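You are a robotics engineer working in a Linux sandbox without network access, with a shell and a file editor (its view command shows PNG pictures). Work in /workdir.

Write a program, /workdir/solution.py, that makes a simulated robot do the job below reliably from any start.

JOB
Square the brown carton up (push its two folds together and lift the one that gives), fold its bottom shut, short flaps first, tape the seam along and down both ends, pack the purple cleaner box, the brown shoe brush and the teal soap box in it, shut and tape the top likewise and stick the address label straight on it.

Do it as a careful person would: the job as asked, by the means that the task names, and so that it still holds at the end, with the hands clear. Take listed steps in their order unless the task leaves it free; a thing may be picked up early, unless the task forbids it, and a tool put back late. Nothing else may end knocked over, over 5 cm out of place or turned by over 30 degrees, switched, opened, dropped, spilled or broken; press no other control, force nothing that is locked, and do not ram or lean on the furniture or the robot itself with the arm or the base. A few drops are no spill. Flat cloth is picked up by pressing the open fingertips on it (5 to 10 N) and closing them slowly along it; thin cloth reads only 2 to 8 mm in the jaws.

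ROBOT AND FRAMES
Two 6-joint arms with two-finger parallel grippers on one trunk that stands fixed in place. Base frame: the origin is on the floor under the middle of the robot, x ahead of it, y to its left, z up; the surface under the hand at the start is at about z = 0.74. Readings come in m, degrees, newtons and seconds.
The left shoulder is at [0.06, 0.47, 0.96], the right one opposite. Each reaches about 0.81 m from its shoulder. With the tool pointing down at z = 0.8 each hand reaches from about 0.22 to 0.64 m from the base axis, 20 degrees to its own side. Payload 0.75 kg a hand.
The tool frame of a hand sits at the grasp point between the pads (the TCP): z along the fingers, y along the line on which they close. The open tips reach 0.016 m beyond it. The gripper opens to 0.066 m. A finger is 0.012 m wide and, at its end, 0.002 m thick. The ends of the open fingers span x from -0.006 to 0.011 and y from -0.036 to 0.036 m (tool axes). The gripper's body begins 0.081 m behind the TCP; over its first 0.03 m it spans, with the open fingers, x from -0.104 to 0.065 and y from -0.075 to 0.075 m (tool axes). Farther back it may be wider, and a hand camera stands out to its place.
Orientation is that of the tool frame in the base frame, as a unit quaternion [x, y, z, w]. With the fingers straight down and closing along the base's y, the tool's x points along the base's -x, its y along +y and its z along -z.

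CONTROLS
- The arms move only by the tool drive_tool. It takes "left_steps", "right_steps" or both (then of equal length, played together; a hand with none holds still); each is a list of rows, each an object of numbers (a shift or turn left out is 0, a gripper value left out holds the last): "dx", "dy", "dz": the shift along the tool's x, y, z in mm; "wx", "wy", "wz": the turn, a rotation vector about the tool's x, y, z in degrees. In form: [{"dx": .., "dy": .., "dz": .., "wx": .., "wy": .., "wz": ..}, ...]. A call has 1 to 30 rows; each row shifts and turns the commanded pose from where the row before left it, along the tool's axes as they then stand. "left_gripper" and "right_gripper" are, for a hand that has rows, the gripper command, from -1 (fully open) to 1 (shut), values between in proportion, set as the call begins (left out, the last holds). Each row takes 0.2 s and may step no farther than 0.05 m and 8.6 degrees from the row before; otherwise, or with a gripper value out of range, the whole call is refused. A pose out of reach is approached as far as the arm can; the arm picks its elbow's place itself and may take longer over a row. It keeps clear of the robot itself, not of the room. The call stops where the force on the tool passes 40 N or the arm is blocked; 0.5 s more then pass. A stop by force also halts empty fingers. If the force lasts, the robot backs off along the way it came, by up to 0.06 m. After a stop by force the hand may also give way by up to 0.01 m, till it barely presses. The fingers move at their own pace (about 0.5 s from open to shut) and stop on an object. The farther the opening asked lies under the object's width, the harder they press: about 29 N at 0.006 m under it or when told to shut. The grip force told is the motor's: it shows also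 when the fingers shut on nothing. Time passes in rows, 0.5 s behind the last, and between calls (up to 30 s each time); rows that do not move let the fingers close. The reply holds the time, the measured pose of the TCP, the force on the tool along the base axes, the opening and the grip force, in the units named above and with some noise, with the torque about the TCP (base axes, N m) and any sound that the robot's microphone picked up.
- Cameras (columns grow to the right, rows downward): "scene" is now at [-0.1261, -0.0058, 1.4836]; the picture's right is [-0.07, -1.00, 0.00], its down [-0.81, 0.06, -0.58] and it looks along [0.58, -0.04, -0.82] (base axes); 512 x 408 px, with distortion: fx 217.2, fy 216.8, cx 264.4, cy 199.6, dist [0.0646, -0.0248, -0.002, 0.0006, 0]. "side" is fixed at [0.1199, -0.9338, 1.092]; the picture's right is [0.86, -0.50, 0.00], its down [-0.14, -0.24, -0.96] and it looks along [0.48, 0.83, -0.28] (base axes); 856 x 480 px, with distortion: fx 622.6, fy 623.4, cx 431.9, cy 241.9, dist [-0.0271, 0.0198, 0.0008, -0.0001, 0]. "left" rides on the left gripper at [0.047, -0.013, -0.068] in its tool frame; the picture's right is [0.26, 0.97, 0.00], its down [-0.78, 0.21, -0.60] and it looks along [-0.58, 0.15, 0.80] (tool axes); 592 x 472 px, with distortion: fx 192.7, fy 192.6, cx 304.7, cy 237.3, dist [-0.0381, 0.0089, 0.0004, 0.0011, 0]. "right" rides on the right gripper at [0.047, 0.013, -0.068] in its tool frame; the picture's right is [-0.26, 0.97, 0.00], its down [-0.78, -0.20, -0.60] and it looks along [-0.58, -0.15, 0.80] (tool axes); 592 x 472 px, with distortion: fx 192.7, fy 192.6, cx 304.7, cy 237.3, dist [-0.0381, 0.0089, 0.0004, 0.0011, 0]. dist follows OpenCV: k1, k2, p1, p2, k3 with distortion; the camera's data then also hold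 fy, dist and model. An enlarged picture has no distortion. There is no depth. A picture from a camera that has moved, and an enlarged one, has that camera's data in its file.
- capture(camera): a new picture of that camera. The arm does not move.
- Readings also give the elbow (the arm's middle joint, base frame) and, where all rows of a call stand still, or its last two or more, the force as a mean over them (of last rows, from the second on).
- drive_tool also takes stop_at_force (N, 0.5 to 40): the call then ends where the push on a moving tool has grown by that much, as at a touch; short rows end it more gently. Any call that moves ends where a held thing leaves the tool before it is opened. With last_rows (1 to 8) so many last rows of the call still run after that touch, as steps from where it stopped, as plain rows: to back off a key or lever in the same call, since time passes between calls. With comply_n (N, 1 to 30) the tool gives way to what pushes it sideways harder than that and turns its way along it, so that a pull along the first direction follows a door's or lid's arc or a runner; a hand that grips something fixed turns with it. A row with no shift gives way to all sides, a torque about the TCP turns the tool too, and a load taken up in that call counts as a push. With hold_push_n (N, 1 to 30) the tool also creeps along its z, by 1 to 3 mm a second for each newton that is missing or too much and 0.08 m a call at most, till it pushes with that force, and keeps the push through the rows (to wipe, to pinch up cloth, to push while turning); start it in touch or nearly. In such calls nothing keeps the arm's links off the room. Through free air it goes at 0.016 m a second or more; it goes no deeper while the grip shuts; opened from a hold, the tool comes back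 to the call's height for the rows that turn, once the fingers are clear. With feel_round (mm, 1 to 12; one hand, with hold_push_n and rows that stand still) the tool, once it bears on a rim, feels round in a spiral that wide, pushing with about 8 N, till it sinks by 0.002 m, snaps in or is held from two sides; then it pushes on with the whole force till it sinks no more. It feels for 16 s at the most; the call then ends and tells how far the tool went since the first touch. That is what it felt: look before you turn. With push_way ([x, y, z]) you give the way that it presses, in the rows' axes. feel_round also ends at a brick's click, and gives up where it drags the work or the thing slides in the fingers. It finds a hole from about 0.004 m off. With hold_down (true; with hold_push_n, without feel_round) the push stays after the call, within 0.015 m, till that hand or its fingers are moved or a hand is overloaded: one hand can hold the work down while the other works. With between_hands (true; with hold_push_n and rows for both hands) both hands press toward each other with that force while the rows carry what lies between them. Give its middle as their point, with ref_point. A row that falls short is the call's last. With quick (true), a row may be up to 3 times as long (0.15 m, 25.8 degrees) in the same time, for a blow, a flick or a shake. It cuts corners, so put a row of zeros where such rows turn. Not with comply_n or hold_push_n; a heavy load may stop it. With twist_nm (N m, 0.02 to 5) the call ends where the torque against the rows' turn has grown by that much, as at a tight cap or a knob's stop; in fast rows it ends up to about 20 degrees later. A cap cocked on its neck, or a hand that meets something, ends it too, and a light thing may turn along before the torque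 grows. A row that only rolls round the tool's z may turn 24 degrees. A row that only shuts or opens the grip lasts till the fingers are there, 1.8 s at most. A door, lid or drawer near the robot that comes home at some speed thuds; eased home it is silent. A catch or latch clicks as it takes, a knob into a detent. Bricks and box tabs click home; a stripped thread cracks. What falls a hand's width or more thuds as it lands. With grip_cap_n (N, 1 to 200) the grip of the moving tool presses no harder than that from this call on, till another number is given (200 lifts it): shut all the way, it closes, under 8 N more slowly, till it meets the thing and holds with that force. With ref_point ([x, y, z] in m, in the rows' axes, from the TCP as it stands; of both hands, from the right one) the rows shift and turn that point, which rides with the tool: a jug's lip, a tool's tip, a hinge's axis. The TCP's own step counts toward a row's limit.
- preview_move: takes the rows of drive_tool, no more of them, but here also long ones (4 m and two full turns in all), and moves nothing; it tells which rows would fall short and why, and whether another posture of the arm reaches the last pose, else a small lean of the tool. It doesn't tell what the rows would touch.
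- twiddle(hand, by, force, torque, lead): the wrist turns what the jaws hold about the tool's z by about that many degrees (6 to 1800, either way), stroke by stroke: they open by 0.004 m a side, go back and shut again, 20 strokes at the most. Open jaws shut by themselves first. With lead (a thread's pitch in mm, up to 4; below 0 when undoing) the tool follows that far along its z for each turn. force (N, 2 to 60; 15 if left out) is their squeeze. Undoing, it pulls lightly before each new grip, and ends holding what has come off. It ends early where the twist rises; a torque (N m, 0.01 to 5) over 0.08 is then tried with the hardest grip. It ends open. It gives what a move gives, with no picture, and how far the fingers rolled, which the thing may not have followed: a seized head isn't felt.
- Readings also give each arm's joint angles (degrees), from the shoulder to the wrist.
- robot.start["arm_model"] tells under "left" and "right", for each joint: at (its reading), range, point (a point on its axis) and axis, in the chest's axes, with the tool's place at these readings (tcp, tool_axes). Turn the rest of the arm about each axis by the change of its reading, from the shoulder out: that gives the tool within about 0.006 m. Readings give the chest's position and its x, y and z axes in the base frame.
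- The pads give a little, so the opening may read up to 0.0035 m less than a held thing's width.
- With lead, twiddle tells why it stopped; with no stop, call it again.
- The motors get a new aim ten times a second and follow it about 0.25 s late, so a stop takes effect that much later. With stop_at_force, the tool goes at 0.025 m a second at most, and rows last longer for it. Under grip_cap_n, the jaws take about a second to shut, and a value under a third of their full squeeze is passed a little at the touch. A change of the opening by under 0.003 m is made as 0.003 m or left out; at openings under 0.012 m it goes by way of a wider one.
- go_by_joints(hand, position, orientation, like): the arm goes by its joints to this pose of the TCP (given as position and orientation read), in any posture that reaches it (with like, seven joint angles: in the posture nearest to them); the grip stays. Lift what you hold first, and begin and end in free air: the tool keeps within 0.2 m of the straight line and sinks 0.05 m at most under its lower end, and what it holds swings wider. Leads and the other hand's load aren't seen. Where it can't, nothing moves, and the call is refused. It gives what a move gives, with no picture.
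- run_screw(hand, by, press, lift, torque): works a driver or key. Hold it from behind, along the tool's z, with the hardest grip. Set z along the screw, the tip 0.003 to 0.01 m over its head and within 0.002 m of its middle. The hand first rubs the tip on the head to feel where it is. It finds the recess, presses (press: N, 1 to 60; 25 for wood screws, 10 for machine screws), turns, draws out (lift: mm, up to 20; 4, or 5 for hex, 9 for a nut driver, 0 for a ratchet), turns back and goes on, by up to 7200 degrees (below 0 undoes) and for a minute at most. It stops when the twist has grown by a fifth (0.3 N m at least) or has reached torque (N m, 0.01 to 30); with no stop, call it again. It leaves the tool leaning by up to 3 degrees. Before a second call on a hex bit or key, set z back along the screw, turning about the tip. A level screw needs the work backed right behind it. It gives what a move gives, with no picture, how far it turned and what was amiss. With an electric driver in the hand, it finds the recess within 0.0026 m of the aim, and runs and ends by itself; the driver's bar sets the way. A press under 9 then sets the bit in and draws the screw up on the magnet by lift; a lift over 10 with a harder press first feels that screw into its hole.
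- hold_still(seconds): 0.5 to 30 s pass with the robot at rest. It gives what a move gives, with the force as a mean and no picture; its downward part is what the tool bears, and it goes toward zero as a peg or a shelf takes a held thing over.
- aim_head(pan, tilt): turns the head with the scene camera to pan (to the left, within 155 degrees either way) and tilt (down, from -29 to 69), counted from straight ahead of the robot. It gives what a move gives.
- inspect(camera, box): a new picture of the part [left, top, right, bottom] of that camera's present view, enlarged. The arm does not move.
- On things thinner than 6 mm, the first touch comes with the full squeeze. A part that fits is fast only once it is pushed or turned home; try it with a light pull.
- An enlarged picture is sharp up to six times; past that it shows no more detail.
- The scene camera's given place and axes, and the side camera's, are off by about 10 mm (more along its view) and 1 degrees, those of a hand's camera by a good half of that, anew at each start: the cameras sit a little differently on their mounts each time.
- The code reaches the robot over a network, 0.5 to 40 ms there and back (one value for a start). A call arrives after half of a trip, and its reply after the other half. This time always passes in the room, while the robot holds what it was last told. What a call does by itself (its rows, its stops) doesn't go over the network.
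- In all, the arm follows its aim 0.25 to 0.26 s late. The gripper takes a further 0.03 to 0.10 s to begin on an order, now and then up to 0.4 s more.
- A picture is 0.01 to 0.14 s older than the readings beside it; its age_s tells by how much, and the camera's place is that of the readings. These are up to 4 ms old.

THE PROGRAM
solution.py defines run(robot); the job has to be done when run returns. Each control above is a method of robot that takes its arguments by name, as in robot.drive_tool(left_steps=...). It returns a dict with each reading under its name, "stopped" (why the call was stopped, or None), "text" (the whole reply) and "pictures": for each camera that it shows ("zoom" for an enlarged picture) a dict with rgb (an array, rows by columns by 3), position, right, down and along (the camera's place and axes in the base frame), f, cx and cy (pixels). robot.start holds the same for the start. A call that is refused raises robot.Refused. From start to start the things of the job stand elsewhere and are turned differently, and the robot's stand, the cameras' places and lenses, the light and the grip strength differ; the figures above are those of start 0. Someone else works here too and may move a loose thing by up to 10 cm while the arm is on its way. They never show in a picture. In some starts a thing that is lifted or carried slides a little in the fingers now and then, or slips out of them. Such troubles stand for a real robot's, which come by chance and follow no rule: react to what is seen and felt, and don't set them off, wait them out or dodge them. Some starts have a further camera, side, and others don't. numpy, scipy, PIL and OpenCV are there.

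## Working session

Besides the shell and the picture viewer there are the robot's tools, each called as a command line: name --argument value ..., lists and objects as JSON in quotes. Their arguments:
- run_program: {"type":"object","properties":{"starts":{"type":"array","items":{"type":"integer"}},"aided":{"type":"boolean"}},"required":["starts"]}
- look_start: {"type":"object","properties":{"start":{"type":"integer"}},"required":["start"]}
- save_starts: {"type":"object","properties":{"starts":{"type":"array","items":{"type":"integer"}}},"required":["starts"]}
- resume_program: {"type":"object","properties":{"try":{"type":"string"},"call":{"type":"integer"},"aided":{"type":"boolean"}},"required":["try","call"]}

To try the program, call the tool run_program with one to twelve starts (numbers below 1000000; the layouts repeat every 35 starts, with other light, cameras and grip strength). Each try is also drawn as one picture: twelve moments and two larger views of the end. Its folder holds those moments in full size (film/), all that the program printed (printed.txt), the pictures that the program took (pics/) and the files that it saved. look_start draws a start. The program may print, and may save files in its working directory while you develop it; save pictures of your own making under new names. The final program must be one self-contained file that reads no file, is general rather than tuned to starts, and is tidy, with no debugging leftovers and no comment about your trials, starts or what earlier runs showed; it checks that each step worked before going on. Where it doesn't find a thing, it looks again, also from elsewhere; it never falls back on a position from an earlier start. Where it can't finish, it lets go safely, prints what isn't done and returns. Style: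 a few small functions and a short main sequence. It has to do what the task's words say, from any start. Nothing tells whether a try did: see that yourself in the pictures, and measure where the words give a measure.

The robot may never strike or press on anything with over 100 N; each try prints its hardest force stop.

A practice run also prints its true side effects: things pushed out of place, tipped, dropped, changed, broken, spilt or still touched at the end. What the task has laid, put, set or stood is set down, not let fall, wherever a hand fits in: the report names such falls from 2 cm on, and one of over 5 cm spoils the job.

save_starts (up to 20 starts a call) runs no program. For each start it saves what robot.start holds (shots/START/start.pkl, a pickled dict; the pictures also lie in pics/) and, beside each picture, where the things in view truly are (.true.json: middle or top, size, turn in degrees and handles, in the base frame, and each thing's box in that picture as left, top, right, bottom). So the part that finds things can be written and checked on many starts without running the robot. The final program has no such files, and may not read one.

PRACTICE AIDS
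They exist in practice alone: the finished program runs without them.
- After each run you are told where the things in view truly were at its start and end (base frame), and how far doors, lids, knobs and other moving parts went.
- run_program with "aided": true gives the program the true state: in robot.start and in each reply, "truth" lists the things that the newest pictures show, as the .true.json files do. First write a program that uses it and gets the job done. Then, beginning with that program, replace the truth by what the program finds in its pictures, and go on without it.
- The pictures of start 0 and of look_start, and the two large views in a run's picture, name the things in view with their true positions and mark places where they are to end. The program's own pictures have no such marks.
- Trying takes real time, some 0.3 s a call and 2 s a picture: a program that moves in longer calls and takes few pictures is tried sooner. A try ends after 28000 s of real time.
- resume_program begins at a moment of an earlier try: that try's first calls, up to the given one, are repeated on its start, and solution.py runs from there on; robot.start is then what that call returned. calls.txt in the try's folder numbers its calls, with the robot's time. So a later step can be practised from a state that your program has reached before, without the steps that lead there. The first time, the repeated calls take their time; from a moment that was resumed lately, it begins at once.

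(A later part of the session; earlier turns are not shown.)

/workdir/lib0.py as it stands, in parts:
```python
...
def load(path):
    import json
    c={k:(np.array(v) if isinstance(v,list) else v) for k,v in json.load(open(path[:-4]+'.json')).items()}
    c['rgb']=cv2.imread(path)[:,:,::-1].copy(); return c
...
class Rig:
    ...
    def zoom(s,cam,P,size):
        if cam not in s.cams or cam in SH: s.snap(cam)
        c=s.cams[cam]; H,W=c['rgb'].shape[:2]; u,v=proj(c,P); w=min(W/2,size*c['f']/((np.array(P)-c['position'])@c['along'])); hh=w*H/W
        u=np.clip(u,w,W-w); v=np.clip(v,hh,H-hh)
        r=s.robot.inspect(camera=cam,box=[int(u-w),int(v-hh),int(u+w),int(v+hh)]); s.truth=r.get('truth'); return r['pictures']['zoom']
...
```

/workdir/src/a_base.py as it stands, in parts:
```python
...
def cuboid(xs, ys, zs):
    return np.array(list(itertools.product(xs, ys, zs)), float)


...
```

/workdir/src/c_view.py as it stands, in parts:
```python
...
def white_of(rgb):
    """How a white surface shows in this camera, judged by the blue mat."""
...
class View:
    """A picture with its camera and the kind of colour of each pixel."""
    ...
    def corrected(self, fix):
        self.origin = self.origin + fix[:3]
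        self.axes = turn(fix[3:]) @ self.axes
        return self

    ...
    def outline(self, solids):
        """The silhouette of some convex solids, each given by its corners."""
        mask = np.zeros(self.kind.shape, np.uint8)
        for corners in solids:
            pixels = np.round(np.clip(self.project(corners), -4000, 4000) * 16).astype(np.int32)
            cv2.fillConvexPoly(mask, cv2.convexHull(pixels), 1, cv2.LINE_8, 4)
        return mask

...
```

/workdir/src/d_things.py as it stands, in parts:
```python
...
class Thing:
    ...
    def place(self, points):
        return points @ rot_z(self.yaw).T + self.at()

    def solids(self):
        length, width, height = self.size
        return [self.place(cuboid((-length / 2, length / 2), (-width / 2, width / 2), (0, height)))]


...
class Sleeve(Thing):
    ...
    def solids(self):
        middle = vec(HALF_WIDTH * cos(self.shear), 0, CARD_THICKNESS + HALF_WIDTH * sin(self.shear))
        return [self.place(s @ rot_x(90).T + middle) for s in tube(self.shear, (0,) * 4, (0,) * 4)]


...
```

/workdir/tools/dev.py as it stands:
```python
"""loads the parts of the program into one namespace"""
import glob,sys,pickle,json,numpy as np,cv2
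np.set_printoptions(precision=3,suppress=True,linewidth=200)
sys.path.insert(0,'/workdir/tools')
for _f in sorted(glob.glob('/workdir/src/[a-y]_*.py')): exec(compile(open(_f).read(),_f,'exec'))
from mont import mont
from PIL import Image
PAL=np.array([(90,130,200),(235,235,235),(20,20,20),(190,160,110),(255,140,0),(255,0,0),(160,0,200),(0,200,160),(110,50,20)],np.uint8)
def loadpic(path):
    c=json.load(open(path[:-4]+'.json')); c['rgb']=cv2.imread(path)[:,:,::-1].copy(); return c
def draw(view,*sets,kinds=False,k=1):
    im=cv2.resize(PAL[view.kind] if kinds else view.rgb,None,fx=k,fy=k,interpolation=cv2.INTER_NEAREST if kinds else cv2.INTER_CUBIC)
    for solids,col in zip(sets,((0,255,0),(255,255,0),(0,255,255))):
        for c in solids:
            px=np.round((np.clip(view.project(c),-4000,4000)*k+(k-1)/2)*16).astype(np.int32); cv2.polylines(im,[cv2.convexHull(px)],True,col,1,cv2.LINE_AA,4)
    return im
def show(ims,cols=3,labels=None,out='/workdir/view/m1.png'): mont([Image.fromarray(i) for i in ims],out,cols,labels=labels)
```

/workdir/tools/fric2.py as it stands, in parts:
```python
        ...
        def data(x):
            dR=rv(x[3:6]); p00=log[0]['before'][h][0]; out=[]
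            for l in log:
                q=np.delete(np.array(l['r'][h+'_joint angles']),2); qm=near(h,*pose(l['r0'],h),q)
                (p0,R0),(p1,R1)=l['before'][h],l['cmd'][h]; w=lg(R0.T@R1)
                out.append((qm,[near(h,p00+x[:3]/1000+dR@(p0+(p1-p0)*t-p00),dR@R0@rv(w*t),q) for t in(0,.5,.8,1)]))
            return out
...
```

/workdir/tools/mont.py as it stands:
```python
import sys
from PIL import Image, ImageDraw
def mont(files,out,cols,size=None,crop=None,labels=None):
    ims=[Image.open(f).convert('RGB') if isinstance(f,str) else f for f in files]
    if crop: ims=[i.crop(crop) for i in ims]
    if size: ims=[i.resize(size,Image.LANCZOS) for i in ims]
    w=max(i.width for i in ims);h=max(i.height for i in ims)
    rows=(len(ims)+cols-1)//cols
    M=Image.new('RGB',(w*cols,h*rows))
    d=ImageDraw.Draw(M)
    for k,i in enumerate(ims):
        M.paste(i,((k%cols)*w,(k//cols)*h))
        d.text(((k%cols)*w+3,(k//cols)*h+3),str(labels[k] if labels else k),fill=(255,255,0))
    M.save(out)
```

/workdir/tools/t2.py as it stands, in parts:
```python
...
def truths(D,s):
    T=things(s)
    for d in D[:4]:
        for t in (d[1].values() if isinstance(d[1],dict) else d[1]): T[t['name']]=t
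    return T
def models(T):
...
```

```bash
cd /workdir; for i in 6 7 8 9; do echo "#### exp$i"; cat exp$i.py; done; echo; cat solution.py; cat tools/t1.py tools/t2.py tools/layouts.py
```

```text
#### exp6
from exp5 import *
def putgun(g,c,yaw,ih):
    G=Rz(yaw); P=A(*c)+G@ROLLER; p,R=holdat(P,G,ih)
    g.swing(right=(p+UP*.16,R)); g.go(right=(p+UP*.03,R),settle=1); gunrep(g,'above'); g.go(right=(p-UP*.006,R),mm=5); gunrep(g,'down'); g.show()
    g.go(rg=gap(.055),wait=2); g.go(right=(p-R[:,2]*.12,R),mm=20); g.snap('right'); print([t for t in g.truth if t['name']=='red tape gun'])
def spit(c,yaw,phi,half,lean=24,v=.012):
    """both hands on the long walls; phi = turn of the box about its cross axis (0 bottom-up, 180 upright)"""
    u,w=axes(yaw); T=rv(w*phi); uu,n=T@u,T@UP; t=lean*cosd(phi)
    return {h:tip(c+s*w*half-n*v,frame(-s*w*cosd(t)-n*sind(t),x=n)) for h,s in(('left',1),('right',-1))}
if __name__=='__main__':
    for sg in(1,-1):
      for h in SH:
        q=None; print(sg,h)
        for k in np.linspace(0,1,7):
            P=spit(A(.39,-.099+.06*k,.861+.07*sind(180*k)-.07*k),-30+10*k,sg*180*k,.079)[h]
            q=[ik(h,*P,f) for f in(0,1)] if q is None else [near(h,*P,x) for x in q]; print(np.round(q[0]),np.round(q[1]))
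def spit(c,yaw,phi,half,lean=24,v=.008,off=15):
    u,w=axes(yaw); n=rv(-w*(phi-off))@UP; m=rv(-w*phi)@UP; t=np.interp(phi,[0,90,180],[lean,0,-lean])
    return {h:tip(c+s*w*half-m*v,frame(-s*w*cosd(t)-n*sind(t),x=n)) for h,s in(('left',1),('right',-1))}
def flip(g,c,yaw,to,yaw2,pre=.012):
    half=.079+.003
    g.swing(**spit(c+UP*.1,yaw,0,half+.03),lg_=-1,rg=-1); g.go(**spit(c,yaw,0,half+.02),settle=1); where(g,'pre')
    g.go(**spit(c,yaw,0,half-pre),mm=5); g.show('squeezed'); where(g,'squeezed')
    end=A(*to,Z+.048); L=[]
    for k in np.linspace(0,1,13):
        m=min(1,k*2.5); p=c+(end-c)*m; p[2]=Z+np.interp(k,[0,.15,.35,.55,.8,1],[.145,.185,.185,.16,.15,.09])
        L.append(spit(p,yaw+(yaw2-yaw)*m,180*k,half-pre))
    for i,j in((0,1),(1,5),(5,9),(9,13)): g.go(**path(L[i:j]),mm=20); g.show(j); where(g,j)
    g.go(**spit(end+UP*.012,yaw2,180,half-pre),mm=15); g.go(**spit(end-UP*.002,yaw2,180,half-pre),mm=4); g.show('down'); where(g,'down')
    g.go(**path([spit(end,yaw2,180,half+.02),spit(end+UP*.14,yaw2,180,half+.05)]),mm=20); where(g,'free')
def flip2(g,c,yaw,to,yaw2,F=12):
    half=.079+.003; kw=dict(between_hands=True,hold_push_n=F)
    g.go(**spit(c,yaw,0,half),mm=8); g.show('touch')
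    g.go(**spit(c,yaw,0,half),wait=10,**kw); g.show('squeezed'); print(g.r['text']); where(g,'squeezed')
    end=A(*to,Z+.048); L=[]
    for k in np.linspace(0,1,13):
        m=min(1,k*2.5); p=c+(end-c)*m; p[2]=Z+np.interp(k,[0,.15,.35,.55,.8,1],[.145,.185,.185,.16,.15,.09])
        L.append(spit(p,yaw+(yaw2-yaw)*m,180*k,half))
    for i,j in((0,1),(1,5),(5,9),(9,13)):
        g.go(**path(L[i:j]),mm=20,**kw); g.show(j); cc,M,th=where(g,j)
        if cc[2]<.868 and j<6: return
    g.go(**spit(end+UP*.012,yaw2,180,half),mm=15,**kw); g.go(**spit(end-UP*.002,yaw2,180,half),mm=4,**kw); g.show('down'); where(g,'down')
    g.go(**path([spit(end,yaw2,180,half+.04),spit(end+UP*.14,yaw2,180,half+.06)]),mm=20); where(g,'free')
def spit(c,yaw,phi,half,lean=11,v=.012,off=15):
    u,w=axes(yaw); n=rv(-w*(phi-off))@UP; m=rv(-w*phi)@UP; t=lean*n[2]
    return {h:tip(c+s*w*half-m*v,frame(-s*w*cosd(t)-n*sind(t),x=n)) for h,s in(('left',1),('right',-1))}
def flip(g,c,yaw,to,yaw2,pre=.014):
    half=.080
    g.swing(**spit(c+UP*.1,yaw,0,half+.03),lg_=-1,rg=-1); g.go(**spit(c,yaw,0,half+.02),settle=1); where(g,'pre')
    g.go(**spit(c,yaw,0,half-pre),mm=6); g.show('squeezed'); where(g,'squeezed')
    end=A(*to,Z+.048); L=[]
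    for k in np.linspace(0,1,13):
        m=min(1,k*2.5); p=c+(end-c)*m; p[2]=Z+np.interp(k,[0,.15,.35,.55,.8,1],[.145,.185,.185,.16,.15,.09])
        L.append(spit(p,yaw+(yaw2-yaw)*m,180*k,half-pre))
    for i,j in((0,1),(1,5),(5,9),(9,13)): g.go(**path(L[i:j]),mm=20); g.show(j); where(g,j)
    g.go(**spit(end+UP*.012,yaw2,180,half-pre),mm=15); g.go(**spit(end-UP*.002,yaw2,180,half-pre),mm=4); g.show('down'); where(g,'down')
    g.go(**path([spit(end,yaw2,180,half+.02),spit(end+UP*.14,yaw2,180,half+.05)]),mm=20); where(g,'free')
#### exp7
from exp6 import *
def upright(g,tag=''):
    c,M,th=where(g,tag,A(.38,0,.82),.3); y=math.degrees(math.atan2(M[1,0],M[0,0])); return c,(y+90)%180-90
def spread(c,yaw,ang,up=0,inn=0):
    u,w=axes(yaw); P={}
    for h,s in(('left',1),('right',-1)):
        H,inw=hinge(c,yaw,s,False,Z+.093); p,R=onflap(H,inw,ang,.05,20,inw,np.interp(ang,[-50,0],[-.006,-.028])); P[h]=(p+UP*up+inw*inn-s*u*.02,R)
    return P
def splay(g,to=-95):
    c,yaw=upright(g,'start')
    g.swing(**spread(c,yaw,0,.06,.008),lg_=1,rg=1); g.go(**spread(c,yaw,0,0,.008),settle=1); upright(g,'pre')
    g.go(**path([spread(c,yaw,a) for a in np.linspace(0,to,8)]),mm=15); g.show(); upright(g,'out')
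    g.r=g.robot.hold_still(seconds=3); g.go(**path([spread(c,yaw,-60),spread(c,yaw,-50,.1)])); upright(g,'off')
    g.go(right=(A(.35,-.28,1.0),None))
def pack(g,name,at,sx,shift,lean):
    T=truth(g); t=T[name]; c,yaw=upright(g,name); u,w=axes(yaw)
    a=axes((t['yaw']+90)%180-90)[0]; top=Z+t['size'][2]; p=A(*t['centre'][:2],max(top-.006,Z+.022))-a*shift; R=frame(-UP,x=-a*sx); op=gap(t['size'][1]+.016)
    g.swing(left=(p+UP*.12,R),lg_=op); g.go(left=(p+UP*.04,R),settle=1); g.go(left=(p,R),mm=15,settle=1); g.go(lg_=1,wait=3); g.show('grip')
    g.go(left=(p+UP*.19,R)); R2=rv(-u*lean)@frame(-UP,x=-u*sx); q=A(*c[:2],p[2]+.011+.02*sind(lean))+u*(at[0]-shift)+w*at[1]; e=q-u*(at[0]-shift+sx*.022)
    g.swing(left=(e+UP*.17,R2)); g.go(left=(e+UP*.05,R2),settle=1,mm=25); upright(g,'in'); g.go(left=(q+UP*.03,R2),mm=10); g.go(left=(q,R2),mm=5,settle=1); g.show('down'); upright(g,'down'); print(g.T.get(name))
    g.go(lg_=gap(t['size'][1]+.006),wait=2); g.go(left=[(q-R2[:,2]*.05,R2),(q-R2[:,2]*.17,R2)],mm=25); upright(g,'out'); print(g.T.get(name))
def within(h,p,R,lim=.585):
    for i in range(30):
        d=p-R[:,2]*.2-SH[h]
        if np.linalg.norm(d)<=lim: break
        R=rv(unit(np.cross(R[:,2],d))*1.5)@R
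    return p,R
ZS=Z+.089
def topshorts(c,yaw,a,up=0,out=0):
    u,w=axes(yaw); off=np.interp(a,[60,115],[.005,-.002])
    P={'left':onflap(*hinge(c,yaw,-1,True,ZS),a,.052,np.interp(a,[0,90],[35,28]),w,off,lean=20),'right':onflap(*hinge(c,yaw,1,True,ZS),a,.052,0,-w,off+np.interp(a,[0,60],[.008,0]),lean=20)}
    return {h:(p+UP*up+s*u*out,R) for (h,(p,R)),s in zip(P.items(),(-1,1))}
def both(c,yaw,dz,tilt=28,lean=12):
    u,w=axes(yaw); R=rv(u*lean)@frame(u*sind(tilt)-UP*cosd(tilt),x=-w); j=R[:,1]*np.sign(R[:,1]@u)
    return tip(A(c[0],c[1],ZS+.002+dz)+u*.055-w*.025-j*.033,R)
def fold_top(g):
    c,yaw=upright(g,'start'); S=lambda a,**k:topshorts(c,yaw,a,**k)
    g.swing(**S(-15,up=.06,out=.02),lg_=1,rg=1); g.go(**S(-15),settle=1); upright(g,'pre')
    g.go(**path([S(a) for a in np.linspace(0,115,7)]),mm=15); g.show('in'); upright(g,'in'); g.r=g.robot.hold_still(seconds=6)
    g.go(**path([S(90),S(80,up=.05)]),mm=30); c,yaw=upright(g,'off'); u,w=axes(yaw)
    L=lambda a,**k:longs(c,yaw,ZS+.004,(a,a),**k)
    g.swing(left=L(-55,r=.17)['left']); g.swing(right=both(c,yaw,.07),rg=-1); g.go(left=L(-72,r=.11)['left'],right=both(c,yaw,.04),settle=1); upright(g,'pre')
    g.go(right=both(c,yaw,-.006),mm=8); g.show(); upright(g,'wedged')
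    g.go(left=[L(a)['left'] for a in(-60,-40,-20,0)],mm=20); upright(g,'0')
    g.go(left=[L(a)['left'] for a in(20,40,55)],mm=12); g.show(); upright(g,'55')
    p,R=both(c,yaw,0); g.go(right=[(p-R[:,2]*.06-w*.01,R),(p-R[:,2]*.13-w*.05,R)],mm=25); upright(g,'out')
    g.swing(right=L(-45,r=.17)['right'],rg=1); g.go(right=L(-72,r=.11)['right'])
    g.go(right=[L(a)['right'] for a in(-60,-40,-20,0,20,40,55)],mm=20); upright(g,'both')
    g.go(**path([L(75),L(90),L(108)]),mm=10); g.r=g.robot.hold_still(seconds=8); g.show(); upright(g,'held')
    g.go(**path([L(70),L(30,r=.09)])); upright(g,'off')
#### exp8
from exp7 import *
def gunnow(g):
    g.snap('right'); return inhand(g)
def tape(g,top,find):
    c,yaw=find(g,'start'); u,w=axes(yaw); c[2]=top; ih=gunrep(g)
    H=lambda a,z,gam:holdat(c+u*a+UP*z,gunR(gam,-u),ih)
    S=lambda at,z,side=0:within('left',*steady(c+w*side,yaw,top+z,at))
    def see(t):
        i=gunnow(g); p,R=g.at('right'); r=p+R@i[0]-c; G=R@i[1]
        print('  ',t,g.r['time_s'],g.r['right_gripper_width'],'roller u %.3f w %.3f z %.3f gam %.0f beta %.0f skew %.1f'%(r@u,r@w,r[2],math.degrees(math.atan2(G[:,0]@u,-G[2,0])),math.degrees(math.atan2(i[1][2,0],i[1][0,0])),math.degrees(math.asin(i[1][1,0]))),i[0]); return i
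    g.go(left=(A(.35,.25,1.0),None)); g.swing(right=H(.045,.12,0)); ih=see('above'); g.go(right=H(.045,.075,0),settle=1)
    g.go(right=H(.045,-.01,0),mm=8); see('shut'); g.go(right=H(-.005,-.01,0),mm=8); see('tack'); g.go(right=H(0,.15,0),mm=25); ih=see('cut')
    c,yaw=find(g,'tacked'); u,w=axes(yaw); c[2]=top
    g.go(right=[H(.165,.08,-8),H(.155,-.04,-8)],settle=1)
    g.swing(left=S(-.05,.05),lg_=-1); g.go(left=S(-.05,-.02),mm=8)
    g.go(right=H(.091,-.04,-8),mm=6); see('wall')
    g.go(right=H(.091,-.008,-8),mm=6); see('rim')
    g.go(right=[H(.116,.002,-6),H(.116,.026,-3),H(.098,.026,0),H(.098,-.008,0),H(.07,-.008,0)],mm=5); see('top')
    g.go(left=[S(-.05,.02),S(-.05,.06,.12)])
    g.go(right=H(-.1,-.008,0),mm=8); see('end')
    g.swing(right=H(-.105,.02,65)); ih=see('leant')
    g.go(left=[S(.02,.06,.1),S(.02,.05)]); g.go(left=S(.02,-.022),mm=8)
    g.go(right=[H(-.135,.016,68),H(-.14,-.01,68)],mm=8); see('over')
    g.go(right=H(-.098,-.006,70),mm=6); see('deep')
    g.go(right=H(-.098,-.015,70),mm=6); see('down')
    g.go(right=[H(-.15,-.015,70)],mm=12); g.go(left=[S(.02,.04),S(.02,.07,.15)]); see('off')
    g.swing(right=H(-.2,.06,30)); g.go(right=H(-.2,.13,20),mm=20); return see('away')
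def cradle(c,yaw,rim,ang,s=1,r=.04,off=.005,at=0,t=38):
    u,w=axes(yaw); H,inw=hinge(c,yaw,s,False,rim); p,R=onflap(H,inw,ang,r,t,-u,off)
    return p-.033*(inw*cosd(t)+UP*sind(t))+u*at,R
def tape(g,top,find):
    c,yaw=find(g,'start'); u,w=axes(yaw); c[2]=top; ih=gunrep(g)
    H=lambda a,z,gam,s=0:holdat(c+u*a+UP*z+w*s,gunR(gam,-u),ih)
    def see(t):
        i=gunnow(g); p,R=g.at('right'); r=p+R@i[0]-c; G=R@i[1]
        print('  ',t,g.r['time_s'],g.r['right_gripper_width'],'roller u %.3f w %.3f z %.3f gam %.0f beta %.0f skew %.1f'%(r@u,r@w,r[2],math.degrees(math.atan2(G[:,0]@u,-G[2,0])),math.degrees(math.atan2(i[1][2,0],i[1][0,0])),math.degrees(math.asin(i[1][1,0]))),i[0]); return i
    g.swing(right=H(.045,.12,0,-.015)); ih=see('above'); g.go(right=H(.045,.075,0,-.015),settle=1)
    g.go(right=H(.045,-.01,0,-.012),mm=8); see('shut'); g.go(right=H(-.005,-.01,0),mm=8); see('tack'); g.go(right=H(0,.15,0),mm=25); ih=see('cut')
    c,yaw=find(g,'tacked'); u,w=axes(yaw); c[2]=top
    g.go(right=[H(.165,.08,-8),H(.155,-.035,-8)],settle=1)
    g.go(right=H(.093,-.035,-8),mm=6); see('wall')
    g.go(right=H(.093,-.008,-8),mm=6); see('rim'); find(g)
    g.go(right=[H(.116,.002,-6),H(.116,.026,-3),H(.098,.026,0),H(.098,-.008,0),H(.07,-.008,0)],mm=6); see('top')
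    g.go(right=H(-.1,-.008,0),mm=8); see('end'); g.go(right=H(-.1,.035,0),mm=15)
    g.swing(right=H(-.115,.035,68)); ih=see('leant'); c,yaw=find(g); u,w=axes(yaw); c[2]=top
    g.go(right=[H(-.14,.02,68),H(-.14,-.01,68)],mm=8); see('over')
    g.go(right=H(-.098,-.006,70),mm=6); see('deep'); find(g)
    g.go(right=[H(-.15,-.006,70)],mm=12); see('off')
    g.swing(right=H(-.2,.06,30)); g.go(right=H(-.2,.13,20),mm=20); return see('away')
#### exp9
from exp8 import *
def lab(g,tag,P=None):
    g.show(tag); g.zoom('scene',g.at('left')[0] if P is None else P,.12); print('     ',[t for t in g.truth if t['name']=='address label'])
def pinchR(az,a,s=1):
    d=axes(az)[0]; return frame(d*cosd(a)-UP*sind(a),y=s*UP)
if __name__=='__main__':
    for az in(-4,-45):
      for s in(1,-1):
        print(az,s,[ik('left',*tip(A(.565,.177,.815),pinchR(az,20,s)),f) for f in(0,1)],[ik('left',*tip(A(.32,-.03,.84),pinchR(az-18,30,s)),f) for f in(0,1)])

import sys
sys.path.insert(0,'/workdir')
from exp9 import *
def rand(h,rng,zs):
    s=1 if h=='left' else -1
    while True:
        p=A(rng.uniform(.3,.52),s*rng.uniform(-.08,.25),rng.uniform(*zs)); t=rng.uniform(0,80); az=-s*rng.uniform(20,130)
        R=frame(axes(az)[0]*sind(t)-UP*cosd(t),x=A(-1,0,.1))@Rz(rng.uniform(-170,170)); q=ik(h,p,R)
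        if margin(q)>8 and q[4]>15: return p,R
@guard
def run(robot):
    g=Rig(robot); D=[]; rng=np.random.default_rng(1); HOME={'left':(A(.28,.50,1.05),DOWN),'right':(A(.28,-.55,1.05),DOWN)}
    for h in SH: g.jump(h,*HOME[h])
    g.head(0,52); T=truth(g); D.append(('truth',T))
    for P in((.45,.2),(.45,-.15),(.45,-.5)): g.zoom('scene',A(*P,Z),.3); D.append(('truth',g.truth))
    try:
        for h,s in(('left',1),('right',-1)):
            for k in range(8):
                p=A((.32,.45)[k%2],s*(-.05,.15)[k//2%2]-.08,(.87,.96)[k//4]); R=frame(A(0,-s,-1),x=A(-1,0,0) if k%3 else A(0,-s,0))
                if margin(ik(h,p,R))<3: continue
                g.swing(**{h:(p,R)},**{'lg_' if s>0 else 'rg':1 if k%2 else -1},wait=2); c=g.zoom('scene',p,.125); D.append(('tip',h,g.r,c))
            g.swing(**{h:HOME[h]})
        t=T['purple cleaner box']; c=A(*t['centre']); yaw=(t['yaw']+180)%180-180
        for h in SH:
            k='lg_' if h=='left' else 'rg'; p=A(c[0],c[1],.768); R=down(yaw+180) if h=='left' else down(yaw+180)
            R=max((down(yaw+90),down(yaw-90)),key=lambda R:margin(ik(h,p,R)))
            g.swing(**{h:(p+UP*.15,R),k:-1}); g.go(**{h:(p+UP*.05,R)},settle=1); g.go(**{h:(p,R)},mm=15,settle=1); g.go(**{k:1},wait=3); g.snap(h); D.append(('table',h,g.r,g.truth)); g.go(**{h:(p+UP*.22,R)})
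            for i in range(30):
                P=rand(h,rng,(.93,1.02)); g.swing(**{h:P}); c2=g.snap(h); D.append(('held',h,g.r,g.truth))
            g.swing(**{h:(p+UP*.22,R)}); g.go(**{h:(p+UP*.03,R)}); g.go(**{h:(p,R)},mm=10,settle=1); g.snap(h); D.append(('table',h,g.r,g.truth)); g.go(**{k:-1},wait=2); g.go(**{h:(p+UP*.2,R)}); g.swing(**{h:HOME[h]})
    finally: pickle.dump(D,open('data.pkl','wb'))
from dev import *
def rd(r,h): return vec(*r[h+'_position']),Rotation.from_quat(r[h+'_orientation']).as_matrix()
def finger(s,w): 
    P=[(x,s*(w/2+y),z) for z,xs,ys in((.016,(-.003,.003),(0,.002)),(-.014,(-.013,.013),(0,.014))) for x in xs for y in ys]; return np.array(P)
ims=[]
for s in (20,34):
    D=pickle.load(open(f'/workdir/runs/069_start{s}/data.pkl','rb')); white=white_of(loadpic(f'/workdir/runs/069_start{s}/pics/007_zoom.png')['rgb'])
    obs=[]
    for d in D:
        if d[0]!='tip': continue
        v=View(d[3],white); p,R=rd(d[2],d[1]); w=d[2][d[1]+'_gripper_width']; F=[finger(k,w)@R.T+p for k in(1,-1)]
        m=v.outline(F); disc=np.zeros_like(m)
        for k in(1,-1): cv2.circle(disc,tuple(np.int32(v.project(p+R@vec(0,k*w/2,.016)))),26,1,-1)
        t=disc*(m*2.0-.7); sh,b=best_shift(v.votes([DARK],[MAT,PALE,CARD,TAPE,PURPLE,TEAL]),t,45); obs.append((v,p+R[:,2]*.016,v.project(p+R[:,2]*.016)+sh,F,b/np.abs(t).sum(),w))
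    def res(x): return np.r_[np.concatenate([((P-v.origin-x[:3])@turn(x[3:])@v.axes)[:2]/((P-v.origin-x[:3])@turn(x[3:])@v.axes)[2]*v.focal+v.centre-uv for v,P,uv,*_ in obs])/2,x[:3]/.012,x[3:]/1.2]
    r=least_squares(res,np.zeros(6),loss='cauchy',x_scale=[.01]*3+[1]*3,f_scale=2); print(s,r.x); print(np.round(r.fun[:-6].reshape(-1,2).T*2,1)); print(np.round([o[4] for o in obs],2))
    for v,P,uv,F,b,w in obs[:12]:
        v.corrected(r.x); u=np.int32(v.project(P)); ims.append(draw(v,F,k=2)[max(0,2*u[1]-130):2*u[1]+90,max(0,2*u[0]-120):2*u[0]+120])
show(ims,6)
from dev import *
from layouts import things
def truths(D,s):
    T=things(s)
    for d in D[:4]:
        for t in (d[1].values() if isinstance(d[1],dict) else d[1]): T[t['name']]=t
    return T
def models(T):
    o={}
    if 'brown carton' in T: t=T['brown carton']; o['card']=Sleeve(*t['centre'][:2],t['yaw'])
    else:
        a,b=vec(*T['brown carton front bottom flap']['centre']),vec(*T['brown carton front top flap']['centre']); c=(a+b)/2; o['card']=Sleeve(c[0],c[1],0)
    a,b=vec(*T['brown carton left wall']['centre']),vec(*T['brown carton back wall']['centre']); o['card']=replace(o['card'],yaw=math.degrees(math.atan2(*(b-a)[1::-1])))
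    for k,n in(('purple','purple cleaner box'),('teal','teal soap box'),('wood','brown shoe brush')): t=T[n]; o[k]=Thing(*t['centre'][:2],t['yaw'],tuple(t['size']))
    t=T['address label']; o['label']=Label(*t['centre'][:2],t['yaw']+90)
    t=T['red tape gun']; o['gun']=Gun(*t['centre'][:2],t['yaw']); return o
if __name__=='__main__':
  ims=[]; FIX={}
  for s in (14,20,29,34):
    D=pickle.load(open(f'/workdir/runs/069_start{s}/data.pkl','rb')); o=models(truths(D,s)); P=[loadpic(f) for f in sorted(glob.glob(f'/workdir/runs/069_start{s}/pics/*zoom.png'))[:3]]
    white=white_of(P[1]['rgb']); V=[View(p,white) for p in P]; base=[(v.origin,v.axes) for v in V]
    S={k:t.solids() for k,t in o.items()}; S['gun']=S['gun'][1:2]
    K={'card':([CARD],[MAT,PALE]),'purple':([PURPLE],[MAT,CARD]),'teal':([TEAL],[MAT,CARD]),'label':([PALE],[DARK,MAT]),'gun':([TAPE,RED,WOOD],[MAT,PALE])}
    W=[{k:v.votes(*K[k]) for k in K} for v in V]
    def sc(x):
        t=0
        for v,b,w in zip(V,base,W):
            # turn about the table so that the steps are independent
            R=turn(x[3:]); C=vec(.45,-.15,.76); v.origin=C+R@(b[0]-C)+x[:3]; v.axes=R@b[1]
            t+=sum(v.score(w[k],S[k]) for k in K)
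        return t
    x,b=climb(sc,np.zeros(6),[.008]*3+[1]*3,6); sc(x); FIX[s]=np.r_[V[0].origin-base[0][0],x[3:]]; print(s,FIX[s],b)
    if s in(20,34): ims+=[draw(v,*[sum((t.solids() for t in o.values()),[])]) for v in V[1:]]+[draw(V[1],kinds=True)]
  pickle.dump(FIX,open('fix.pkl','wb')); show(ims,3)
import json,glob,sys,math,numpy as np,cv2
def things(s):
    T={}
    for f in glob.glob(f'/workdir/shots/{s}/pics/*.true.json'):
        for t in json.load(open(f))['things']: T[t['name']]=t
    return T
def rect(c,yaw,a0,a1,b0,b1):
    a=np.array([math.cos(math.radians(yaw)),math.sin(math.radians(yaw))]); b=np.array([-a[1],a[0]])
    return np.array([c[:2]+a*x+b*y for x,y in((a0,b0),(a1,b0),(a1,b1),(a0,b1))])
if __name__=='__main__':
    S=240; W,H=int(1.1*S),int(.62*S); out=np.full((H*7,W*5,3),255,np.uint8)
    for s in range(35):
        im=np.full((H,W,3),255,np.uint8); T=things(s)
        px=lambda P:np.int32(np.stack([(.35-P[...,1])*S,(.8-P[...,0])*S],-1))
        for y in(-.47,0): cv2.line(im,px(np.array([.18,y])),px(np.array([.8,y])),(225,225,225))
        for x in(.3,.5): cv2.line(im,px(np.array([x,.35])),px(np.array([x,-.75])),(225,225,225))
        col={'purple cleaner box':(160,40,140),'brown shoe brush':(20,50,100),'teal soap box':(150,150,0),'label feeder':(60,60,60),'address label':(220,220,220)}
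        for n,t in T.items():
            if 'moves' in t or 'centre' not in t: continue
            c=np.array(t['centre']); a,b=t['size'][0]/2,t['size'][1]/2
            if n=='brown carton': cv2.fillPoly(im,[px(rect(c,t['yaw'],-.11,.26,-.121,.121))],(120,170,215))
            elif n=='red tape gun':
                for r in((-.1535,-.025,-.029,-.006),(-.02,.087,-.044,.0625),(.08,.1535,-.0625,-.02)): cv2.fillPoly(im,[px(rect(c,t['yaw'],*r))],(40,40,220))
            elif n in col: cv2.fillPoly(im,[px(rect(c,t['yaw'],-a,a,-b,b))],col[n])
            else: cv2.polylines(im,[px(rect(c,t['yaw'],-a,a,-b,b))],True,(0,150,0))
        cv2.putText(im,str(s),(2,14),0,.5,(0,0,0)); cv2.rectangle(im,(0,0),(W-1,H-1),(0,0,0))
        out[s//5*H:s//5*H+H,s%5*W:s%5*W+W]=im
    cv2.imwrite('/workdir/view/m1.png',out)
```

```bash
cd /workdir/tools; python layouts.py; cp ../view/m1.png ../view/layouts.png; ls ../runs | tail -12; ls ../runs/069_start20 ../runs/069_start20/pics | head -40; cat v.py
```

```text
061_start5
062_start5
063_start5
064_start5
065_start5
066_start5
067_start5
068_start5
069_start14
069_start20
069_start29
069_start34
../runs/069_start20:
calls.txt
data.pkl
film
film.png
pics
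printed.txt
rig.pkl
solution.py

../runs/069_start20/pics:
000_left.json
000_left.png
000_right.json
000_right.png
000_scene.json
000_scene.png
000_side.json
000_side.png
005_scene.json
005_scene.png
006_zoom.json
006_zoom.png
007_zoom.json
007_zoom.png
008_zoom.json
008_zoom.png
010_zoom.json
010_zoom.png
013_zoom.json
013_zoom.png
015_zoom.json
015_zoom.png
018_zoom.json
018_zoom.png
020_zoom.json
020_zoom.png
023_zoom.json
023_zoom.png
027_zoom.json
"""v.py RUN [kind] [idx list] [cols] [scale] -> view/m1.png"""
import sys,glob; sys.path.insert(0,'/workdir/tools')
from mont import mont
from PIL import Image
run=sorted(glob.glob("/workdir/runs/*"))[-1] if sys.argv[1]=="last" else sorted(glob.glob(f"/workdir/runs/{int(sys.argv[1]):03d}_*"))[0] if sys.argv[1].isdigit() else sys.argv[1]
kind=sys.argv[2] if len(sys.argv)>2 else 'zoom'
f=sorted(glob.glob(f'{run}/film/*.png')) if kind=='film' else sorted(glob.glob(f'{run}/pics/*{kind}.png')) if not kind.startswith('/') else sorted(glob.glob(f'{run}{kind}'))
idx=eval(sys.argv[3]) if len(sys.argv)>3 and sys.argv[3]!='-' else range(len(f))
f=[f[i] for i in idx if -len(f)<=i<len(f)]
cols=int(sys.argv[4]) if len(sys.argv)>4 else 3
sc=float(sys.argv[5]) if len(sys.argv)>5 else .7
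ims=[Image.open(x).convert('RGB') for x in f]; ims=[i.resize((int(i.width*sc),int(i.height*sc)),Image.LANCZOS) for i in ims]
mont(ims,'/workdir/view/m1.png',cols,labels=[x.split('/')[-1][:-4] for x in f]); print(len(f),run)
```

View /workdir/start0/pics/000_scene.png

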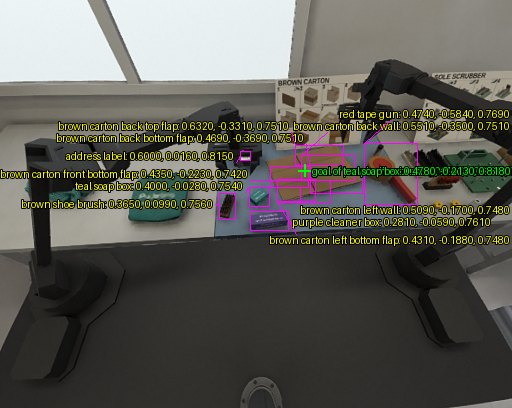

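View /workdir/view/layouts.png

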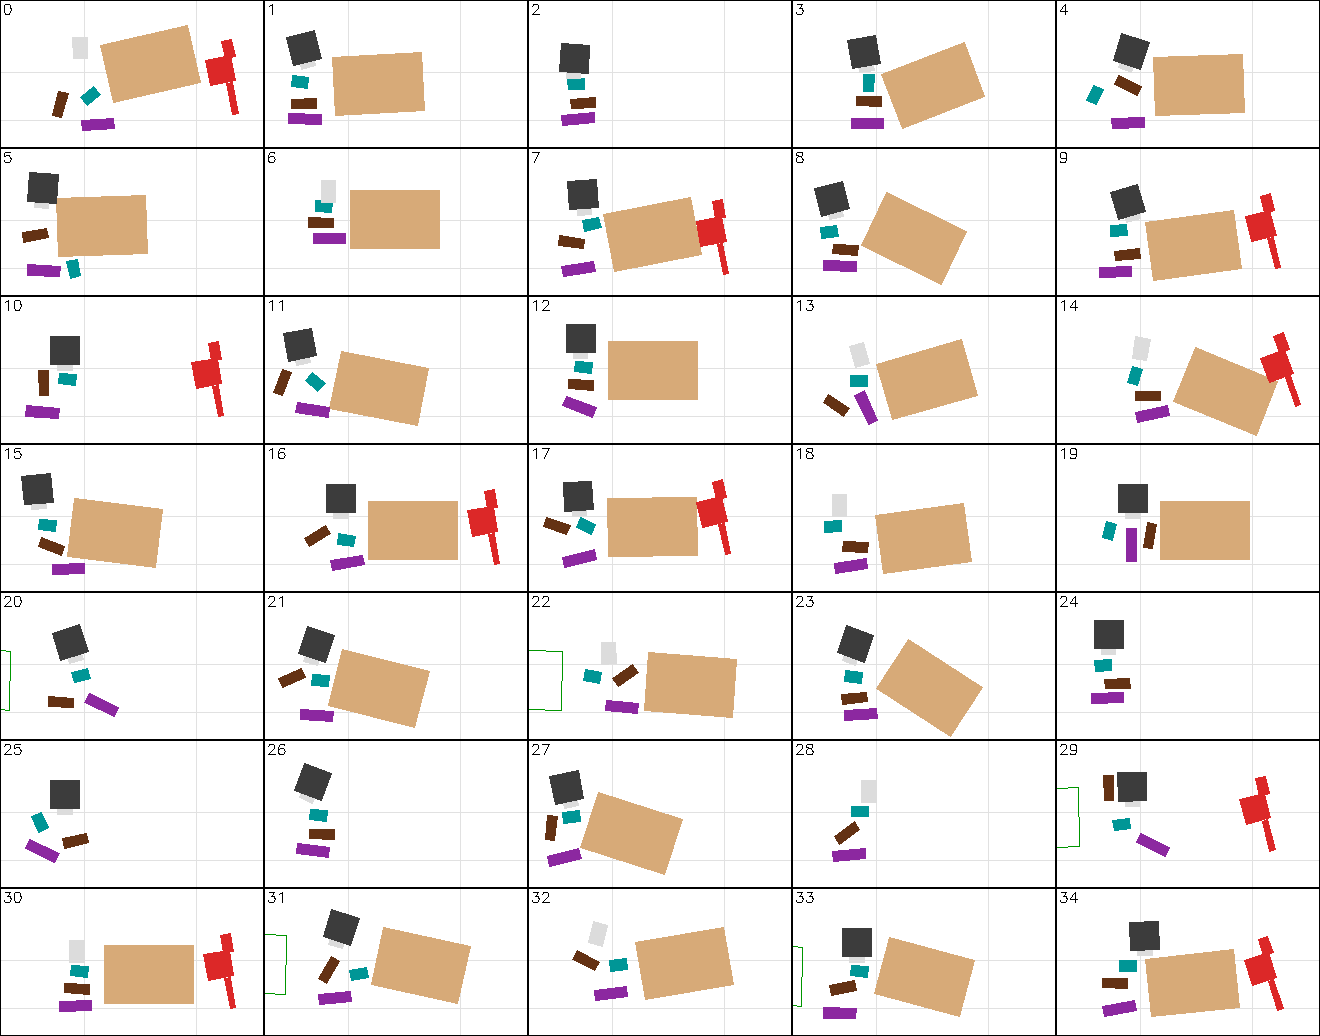

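```bash
cd /workdir/tools; python - <<'E'
from dev import *
ims=[]
for s in (14,20,29,34):
    ims+=[loadpic(f)['rgb'] for f in sorted(glob.glob(f'/workdir/runs/069_start{s}/pics/*zoom.png'))[:3]]
show(ims,3,out='/workdir/view/m2.png')
E
```

```text
(no output)
```

View /workdir/view/m2.png

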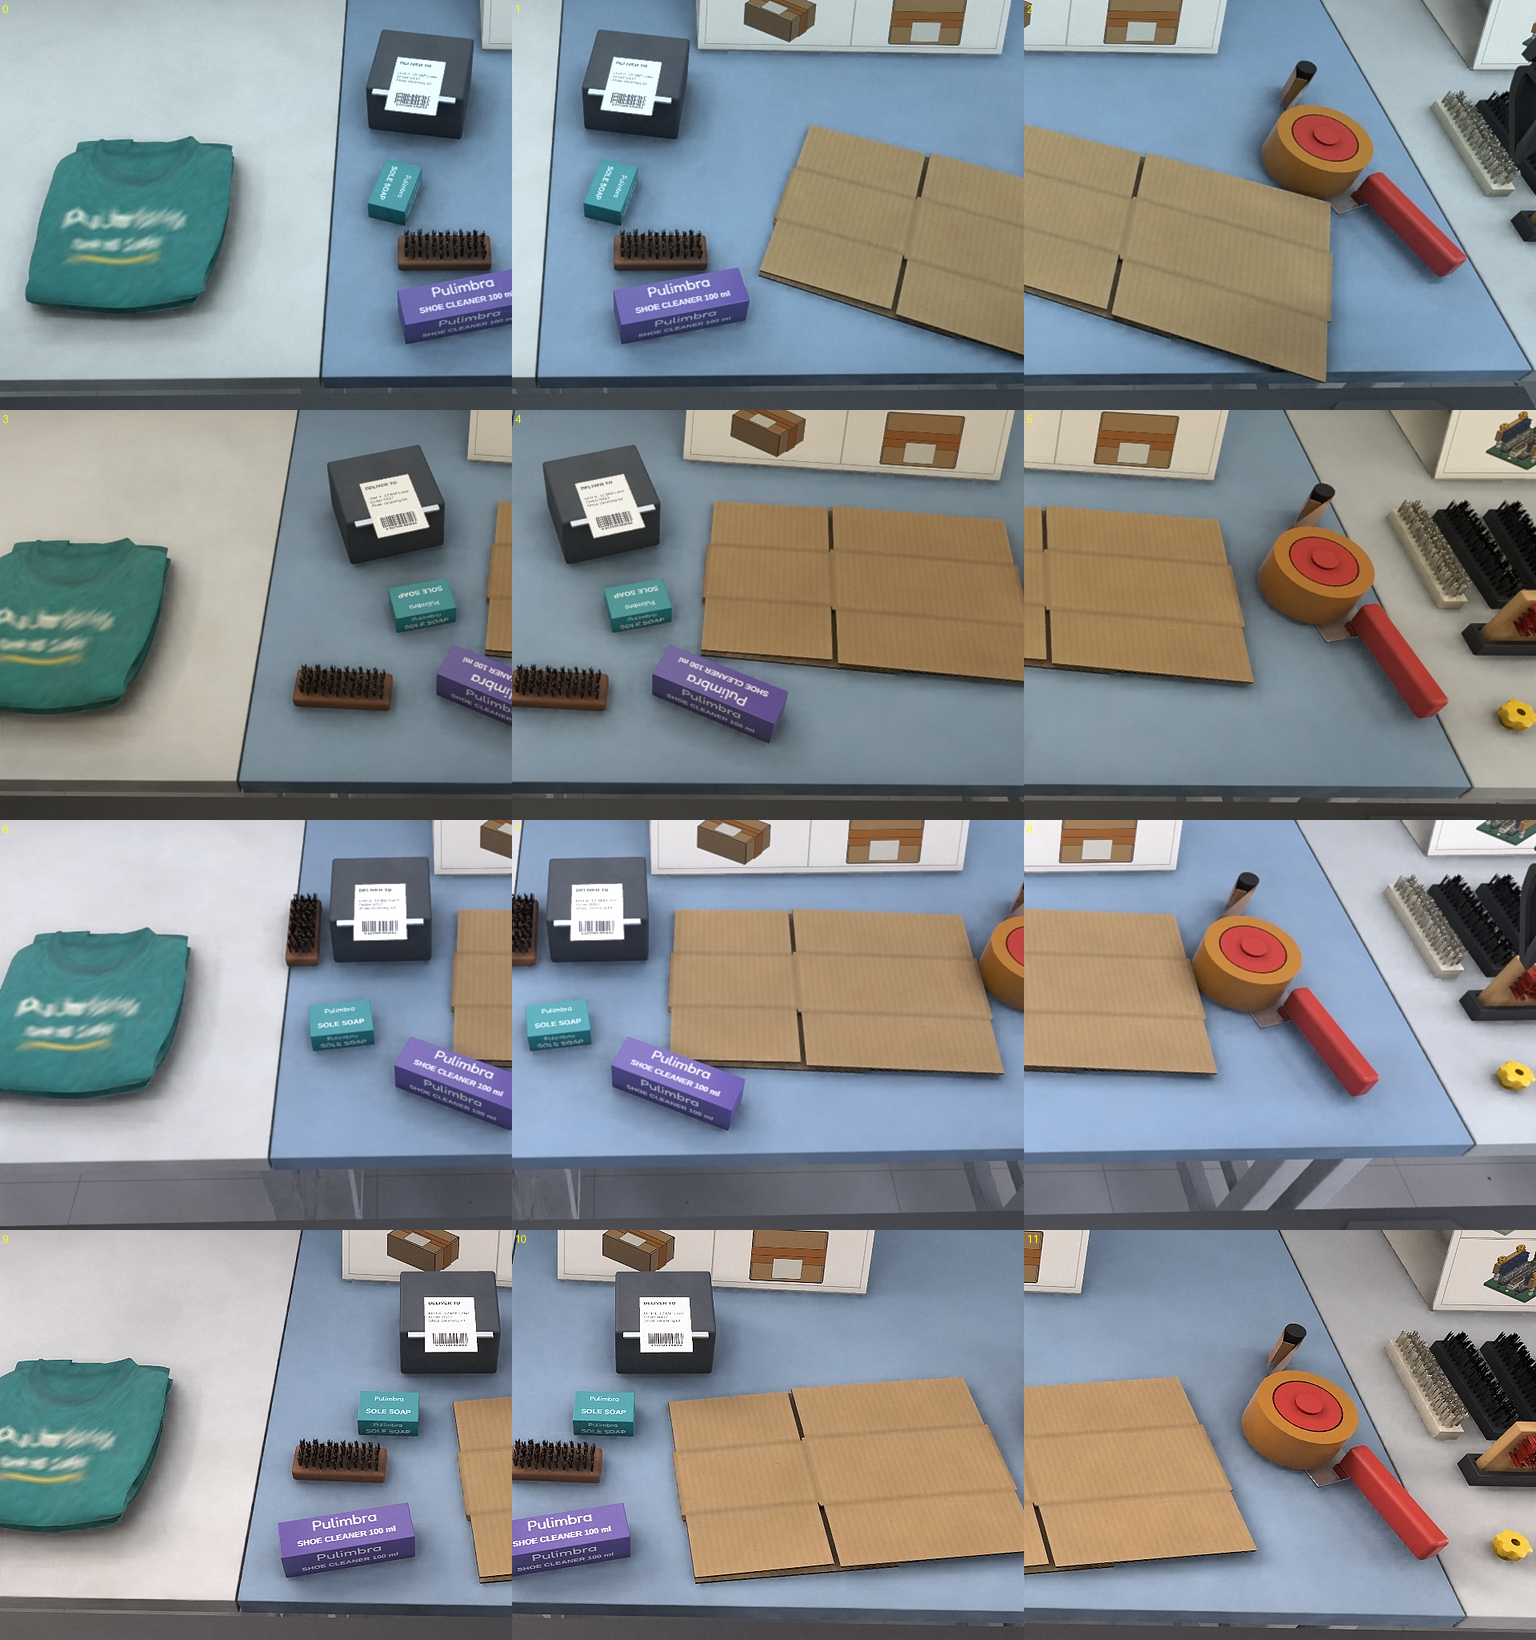

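```bash
cd /workdir/tools; cat > t3.py <<'E'
from dev import *
from t2 import truths,models
FIX=pickle.load(open('fix.pkl','rb'))
for s in (14,20,29,34):
    D=pickle.load(open(f'/workdir/runs/069_start{s}/data.pkl','rb')); o=models(truths(D,s)); P=[loadpic(f) for f in sorted(glob.glob(f'/workdir/runs/069_start{s}/pics/*zoom.png'))[:3]]
    white=white_of(P[1]['rgb']); V=[View(p,white).corrected(FIX[s]) for p in P]; print(s,white,[white_of(p['rgb']) for p in P])
    def stat(n,v,solids,er=2,minus=None):
        m=v.outline(solids)
        if minus: m=m&(1-cv2.dilate(v.outline(minus),np.ones((5,5),np.uint8)))
        m=cv2.erode(m,np.ones((2*er+1,)*2,np.uint8))>0
        c=(cv2.GaussianBlur(v.rgb.astype(np.float32),(0,0),.9)+2)/white; h=np.log(c[...,::2]/c[...,1:2])[m]; l=c.mean(2)[m]
        if len(l): print('  ',n,'r/g',np.percentile(h[:,0],[10,50,90]),'b/g',np.percentile(h[:,1],[10,50,90]),'L',np.percentile(l,[10,50,90]))
    stat('card',V[1],o['card'].solids(),4); stat('purple',V[1],o['purple'].solids()); stat('teal',V[1],o['teal'].solids())
    b=o['wood']; stat('wood',V[0],[b.place(cuboid((-.05,.05),(-.02,.02),(0,.012)))],1,[b.place(cuboid((-.05,.05),(-.02,.02),(.018,.033)))]); stat('brist',V[0],[b.place(cuboid((-.045,.045),(-.015,.015),(.03,)))])
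    G=o['gun'].solids(); stat('handle',V[2],G[:1],4); stat('roll',V[2],G[1:2],2,G[2:3]); stat('hub',V[2],G[2:3])
    L=o['label']; stat('label',V[1],L.solids()); stat('feeder',V[1],[L.place(cuboid((-.02,.09),(-.055,.055),(0,.07)))],2,L.solids())
E
python t3.py
```

```text
14 [210.63 228.   231.4 ] [array([185.85, 202.16, 205.4 ]), array([210.63, 228.  , 231.4 ]), array([215.94, 232.56, 236.6 ])]
   card r/g [0.186 0.194 0.203] b/g [-0.307 -0.299 -0.284] L [0.559 0.599 0.623]
   purple r/g [-0.019  0.075  0.128] b/g [0.232 0.477 0.556] L [0.32  0.599 0.8  ]
   teal r/g [-0.995 -0.584 -0.346] b/g [0.04  0.051 0.119] L [0.253 0.638 0.776]
   wood r/g [-0.116  0.073  0.278] b/g [-0.052  0.102  0.164] L [0.161 0.202 0.327]
   brist r/g [-0.024  0.192  0.242] b/g [-0.129 -0.089  0.094] L [0.125 0.19  0.313]
   handle r/g [0.842 0.975 1.038] b/g [-0.073 -0.017  0.07 ] L [0.251 0.3   0.502]
   roll r/g [0.342 0.404 0.463] b/g [-0.813 -0.68  -0.382] L [0.253 0.324 0.55 ]
   hub r/g [0.975 1.034 1.054] b/g [-0.117 -0.079 -0.069] L [0.401 0.474 0.483]
   label r/g [-0.011  0.007  0.015] b/g [-0.015 -0.01   0.031] L [0.828 1.104 1.126]
   feeder r/g [-0.17  -0.073 -0.048] b/g [0.08  0.108 0.185] L [0.171 0.399 0.426]
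20 [208.86 206.72 189.8 ] [array([200.01, 197.6 , 183.3 ]), array([208.86, 206.72, 189.8 ]), array([214.17, 209.76, 192.4 ])]
   card r/g [0.209 0.22  0.229] b/g [-0.322 -0.311 -0.297] L [0.554 0.578 0.606]
   purple r/g [0.041 0.098 0.181] b/g [0.24  0.488 0.62 ] L [0.316 0.545 0.791]
   teal r/g [-0.86  -0.582 -0.326] b/g [0.068 0.077 0.098] L [0.337 0.639 0.779]
   wood r/g [0.049 0.299 0.383] b/g [-0.275 -0.153  0.052] L [0.197 0.21  0.266]
   brist r/g [-0.015  0.229  0.306] b/g [-0.193 -0.099  0.108] L [0.113 0.171 0.307]
   handle r/g [0.845 0.987 1.034] b/g [-0.088 -0.01   0.065] L [0.266 0.303 0.473]
   roll r/g [0.391 0.414 0.445] b/g [-0.733 -0.638 -0.474] L [0.287 0.341 0.549]
   hub r/g [0.981 1.03  1.052] b/g [-0.135 -0.093 -0.083] L [0.404 0.474 0.483]
   label r/g [-0.005 -0.002  0.002] b/g [0.044 0.049 0.056] L [0.848 1.169 1.196]
   feeder r/g [-0.103 -0.055 -0.042] b/g [0.095 0.11  0.142] L [0.202 0.404 0.433]
29 [240.72 240.16 245.7 ] [array([224.79, 226.48, 231.4 ]), array([240.72, 240.16, 245.7 ]), array([260.19, 258.4 , 263.9 ])]
   card r/g [0.179 0.185 0.191] b/g [-0.303 -0.293 -0.28 ] L [0.573 0.601 0.619]
   purple r/g [0.002 0.077 0.135] b/g [0.22  0.44  0.571] L [0.339 0.6   0.796]
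   teal r/g [-0.878 -0.563 -0.335] b/g [0.033 0.051 0.124] L [0.329 0.65  0.766]
   wood r/g [-0.028  0.246  0.334] b/g [-0.233 -0.114  0.103] L [0.21  0.244 0.314]
   brist r/g [0.131 0.207 0.324] b/g [-0.185 -0.097 -0.026] L [0.074 0.112 0.163]
   handle r/g [0.874 0.949 0.997] b/g [-0.064 -0.007  0.07 ] L [0.282 0.324 0.497]
   roll r/g [0.359 0.379 0.446] b/g [-0.844 -0.682 -0.451] L [0.288 0.351 0.57 ]
   hub r/g [0.968 0.997 1.016] b/g [-0.082 -0.068 -0.059] L [0.438 0.488 0.498]
   label r/g [-0.007 -0.003 -0.002] b/g [-0.023 -0.02   0.013] L [0.835 1.045 1.06 ]
   feeder r/g [-0.156 -0.072 -0.051] b/g [0.082 0.102 0.179] L [0.206 0.417 0.445]
34 [233.64 224.96 221.  ] [array([235.41, 228.  , 224.9 ]), array([233.64, 224.96, 221.  ]), array([238.95, 229.52, 223.6 ])]
   card r/g [0.183 0.191 0.197] b/g [-0.315 -0.305 -0.29 ] L [0.628 0.663 0.685]
   purple r/g [0.02  0.087 0.129] b/g [0.225 0.485 0.571] L [0.333 0.658 0.831]
   teal r/g [-0.864 -0.624 -0.396] b/g [0.052 0.068 0.12 ] L [0.285 0.665 0.764]
   wood r/g [-0.058  0.235  0.346] b/g [-0.161 -0.045  0.119] L [0.214 0.235 0.339]
   brist r/g [0.014 0.199 0.296] b/g [-0.153 -0.089  0.076] L [0.114 0.179 0.309]
   handle r/g [0.807 1.045 1.087] b/g [-0.09  -0.053 -0.   ] L [0.342 0.41  0.55 ]
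   roll r/g [0.361 0.393 0.426] b/g [-0.786 -0.629 -0.426] L [0.317 0.409 0.571]
   hub r/g [0.992 1.052 1.074] b/g [-0.115 -0.094 -0.084] L [0.401 0.486 0.5  ]
   label r/g [-0.037 -0.033 -0.018] b/g [0.017 0.021 0.024] L [0.772 1.095 1.12 ]
   feeder r/g [-0.136 -0.058 -0.043] b/g [0.079 0.096 0.157] L [0.194 0.408 0.453]
```

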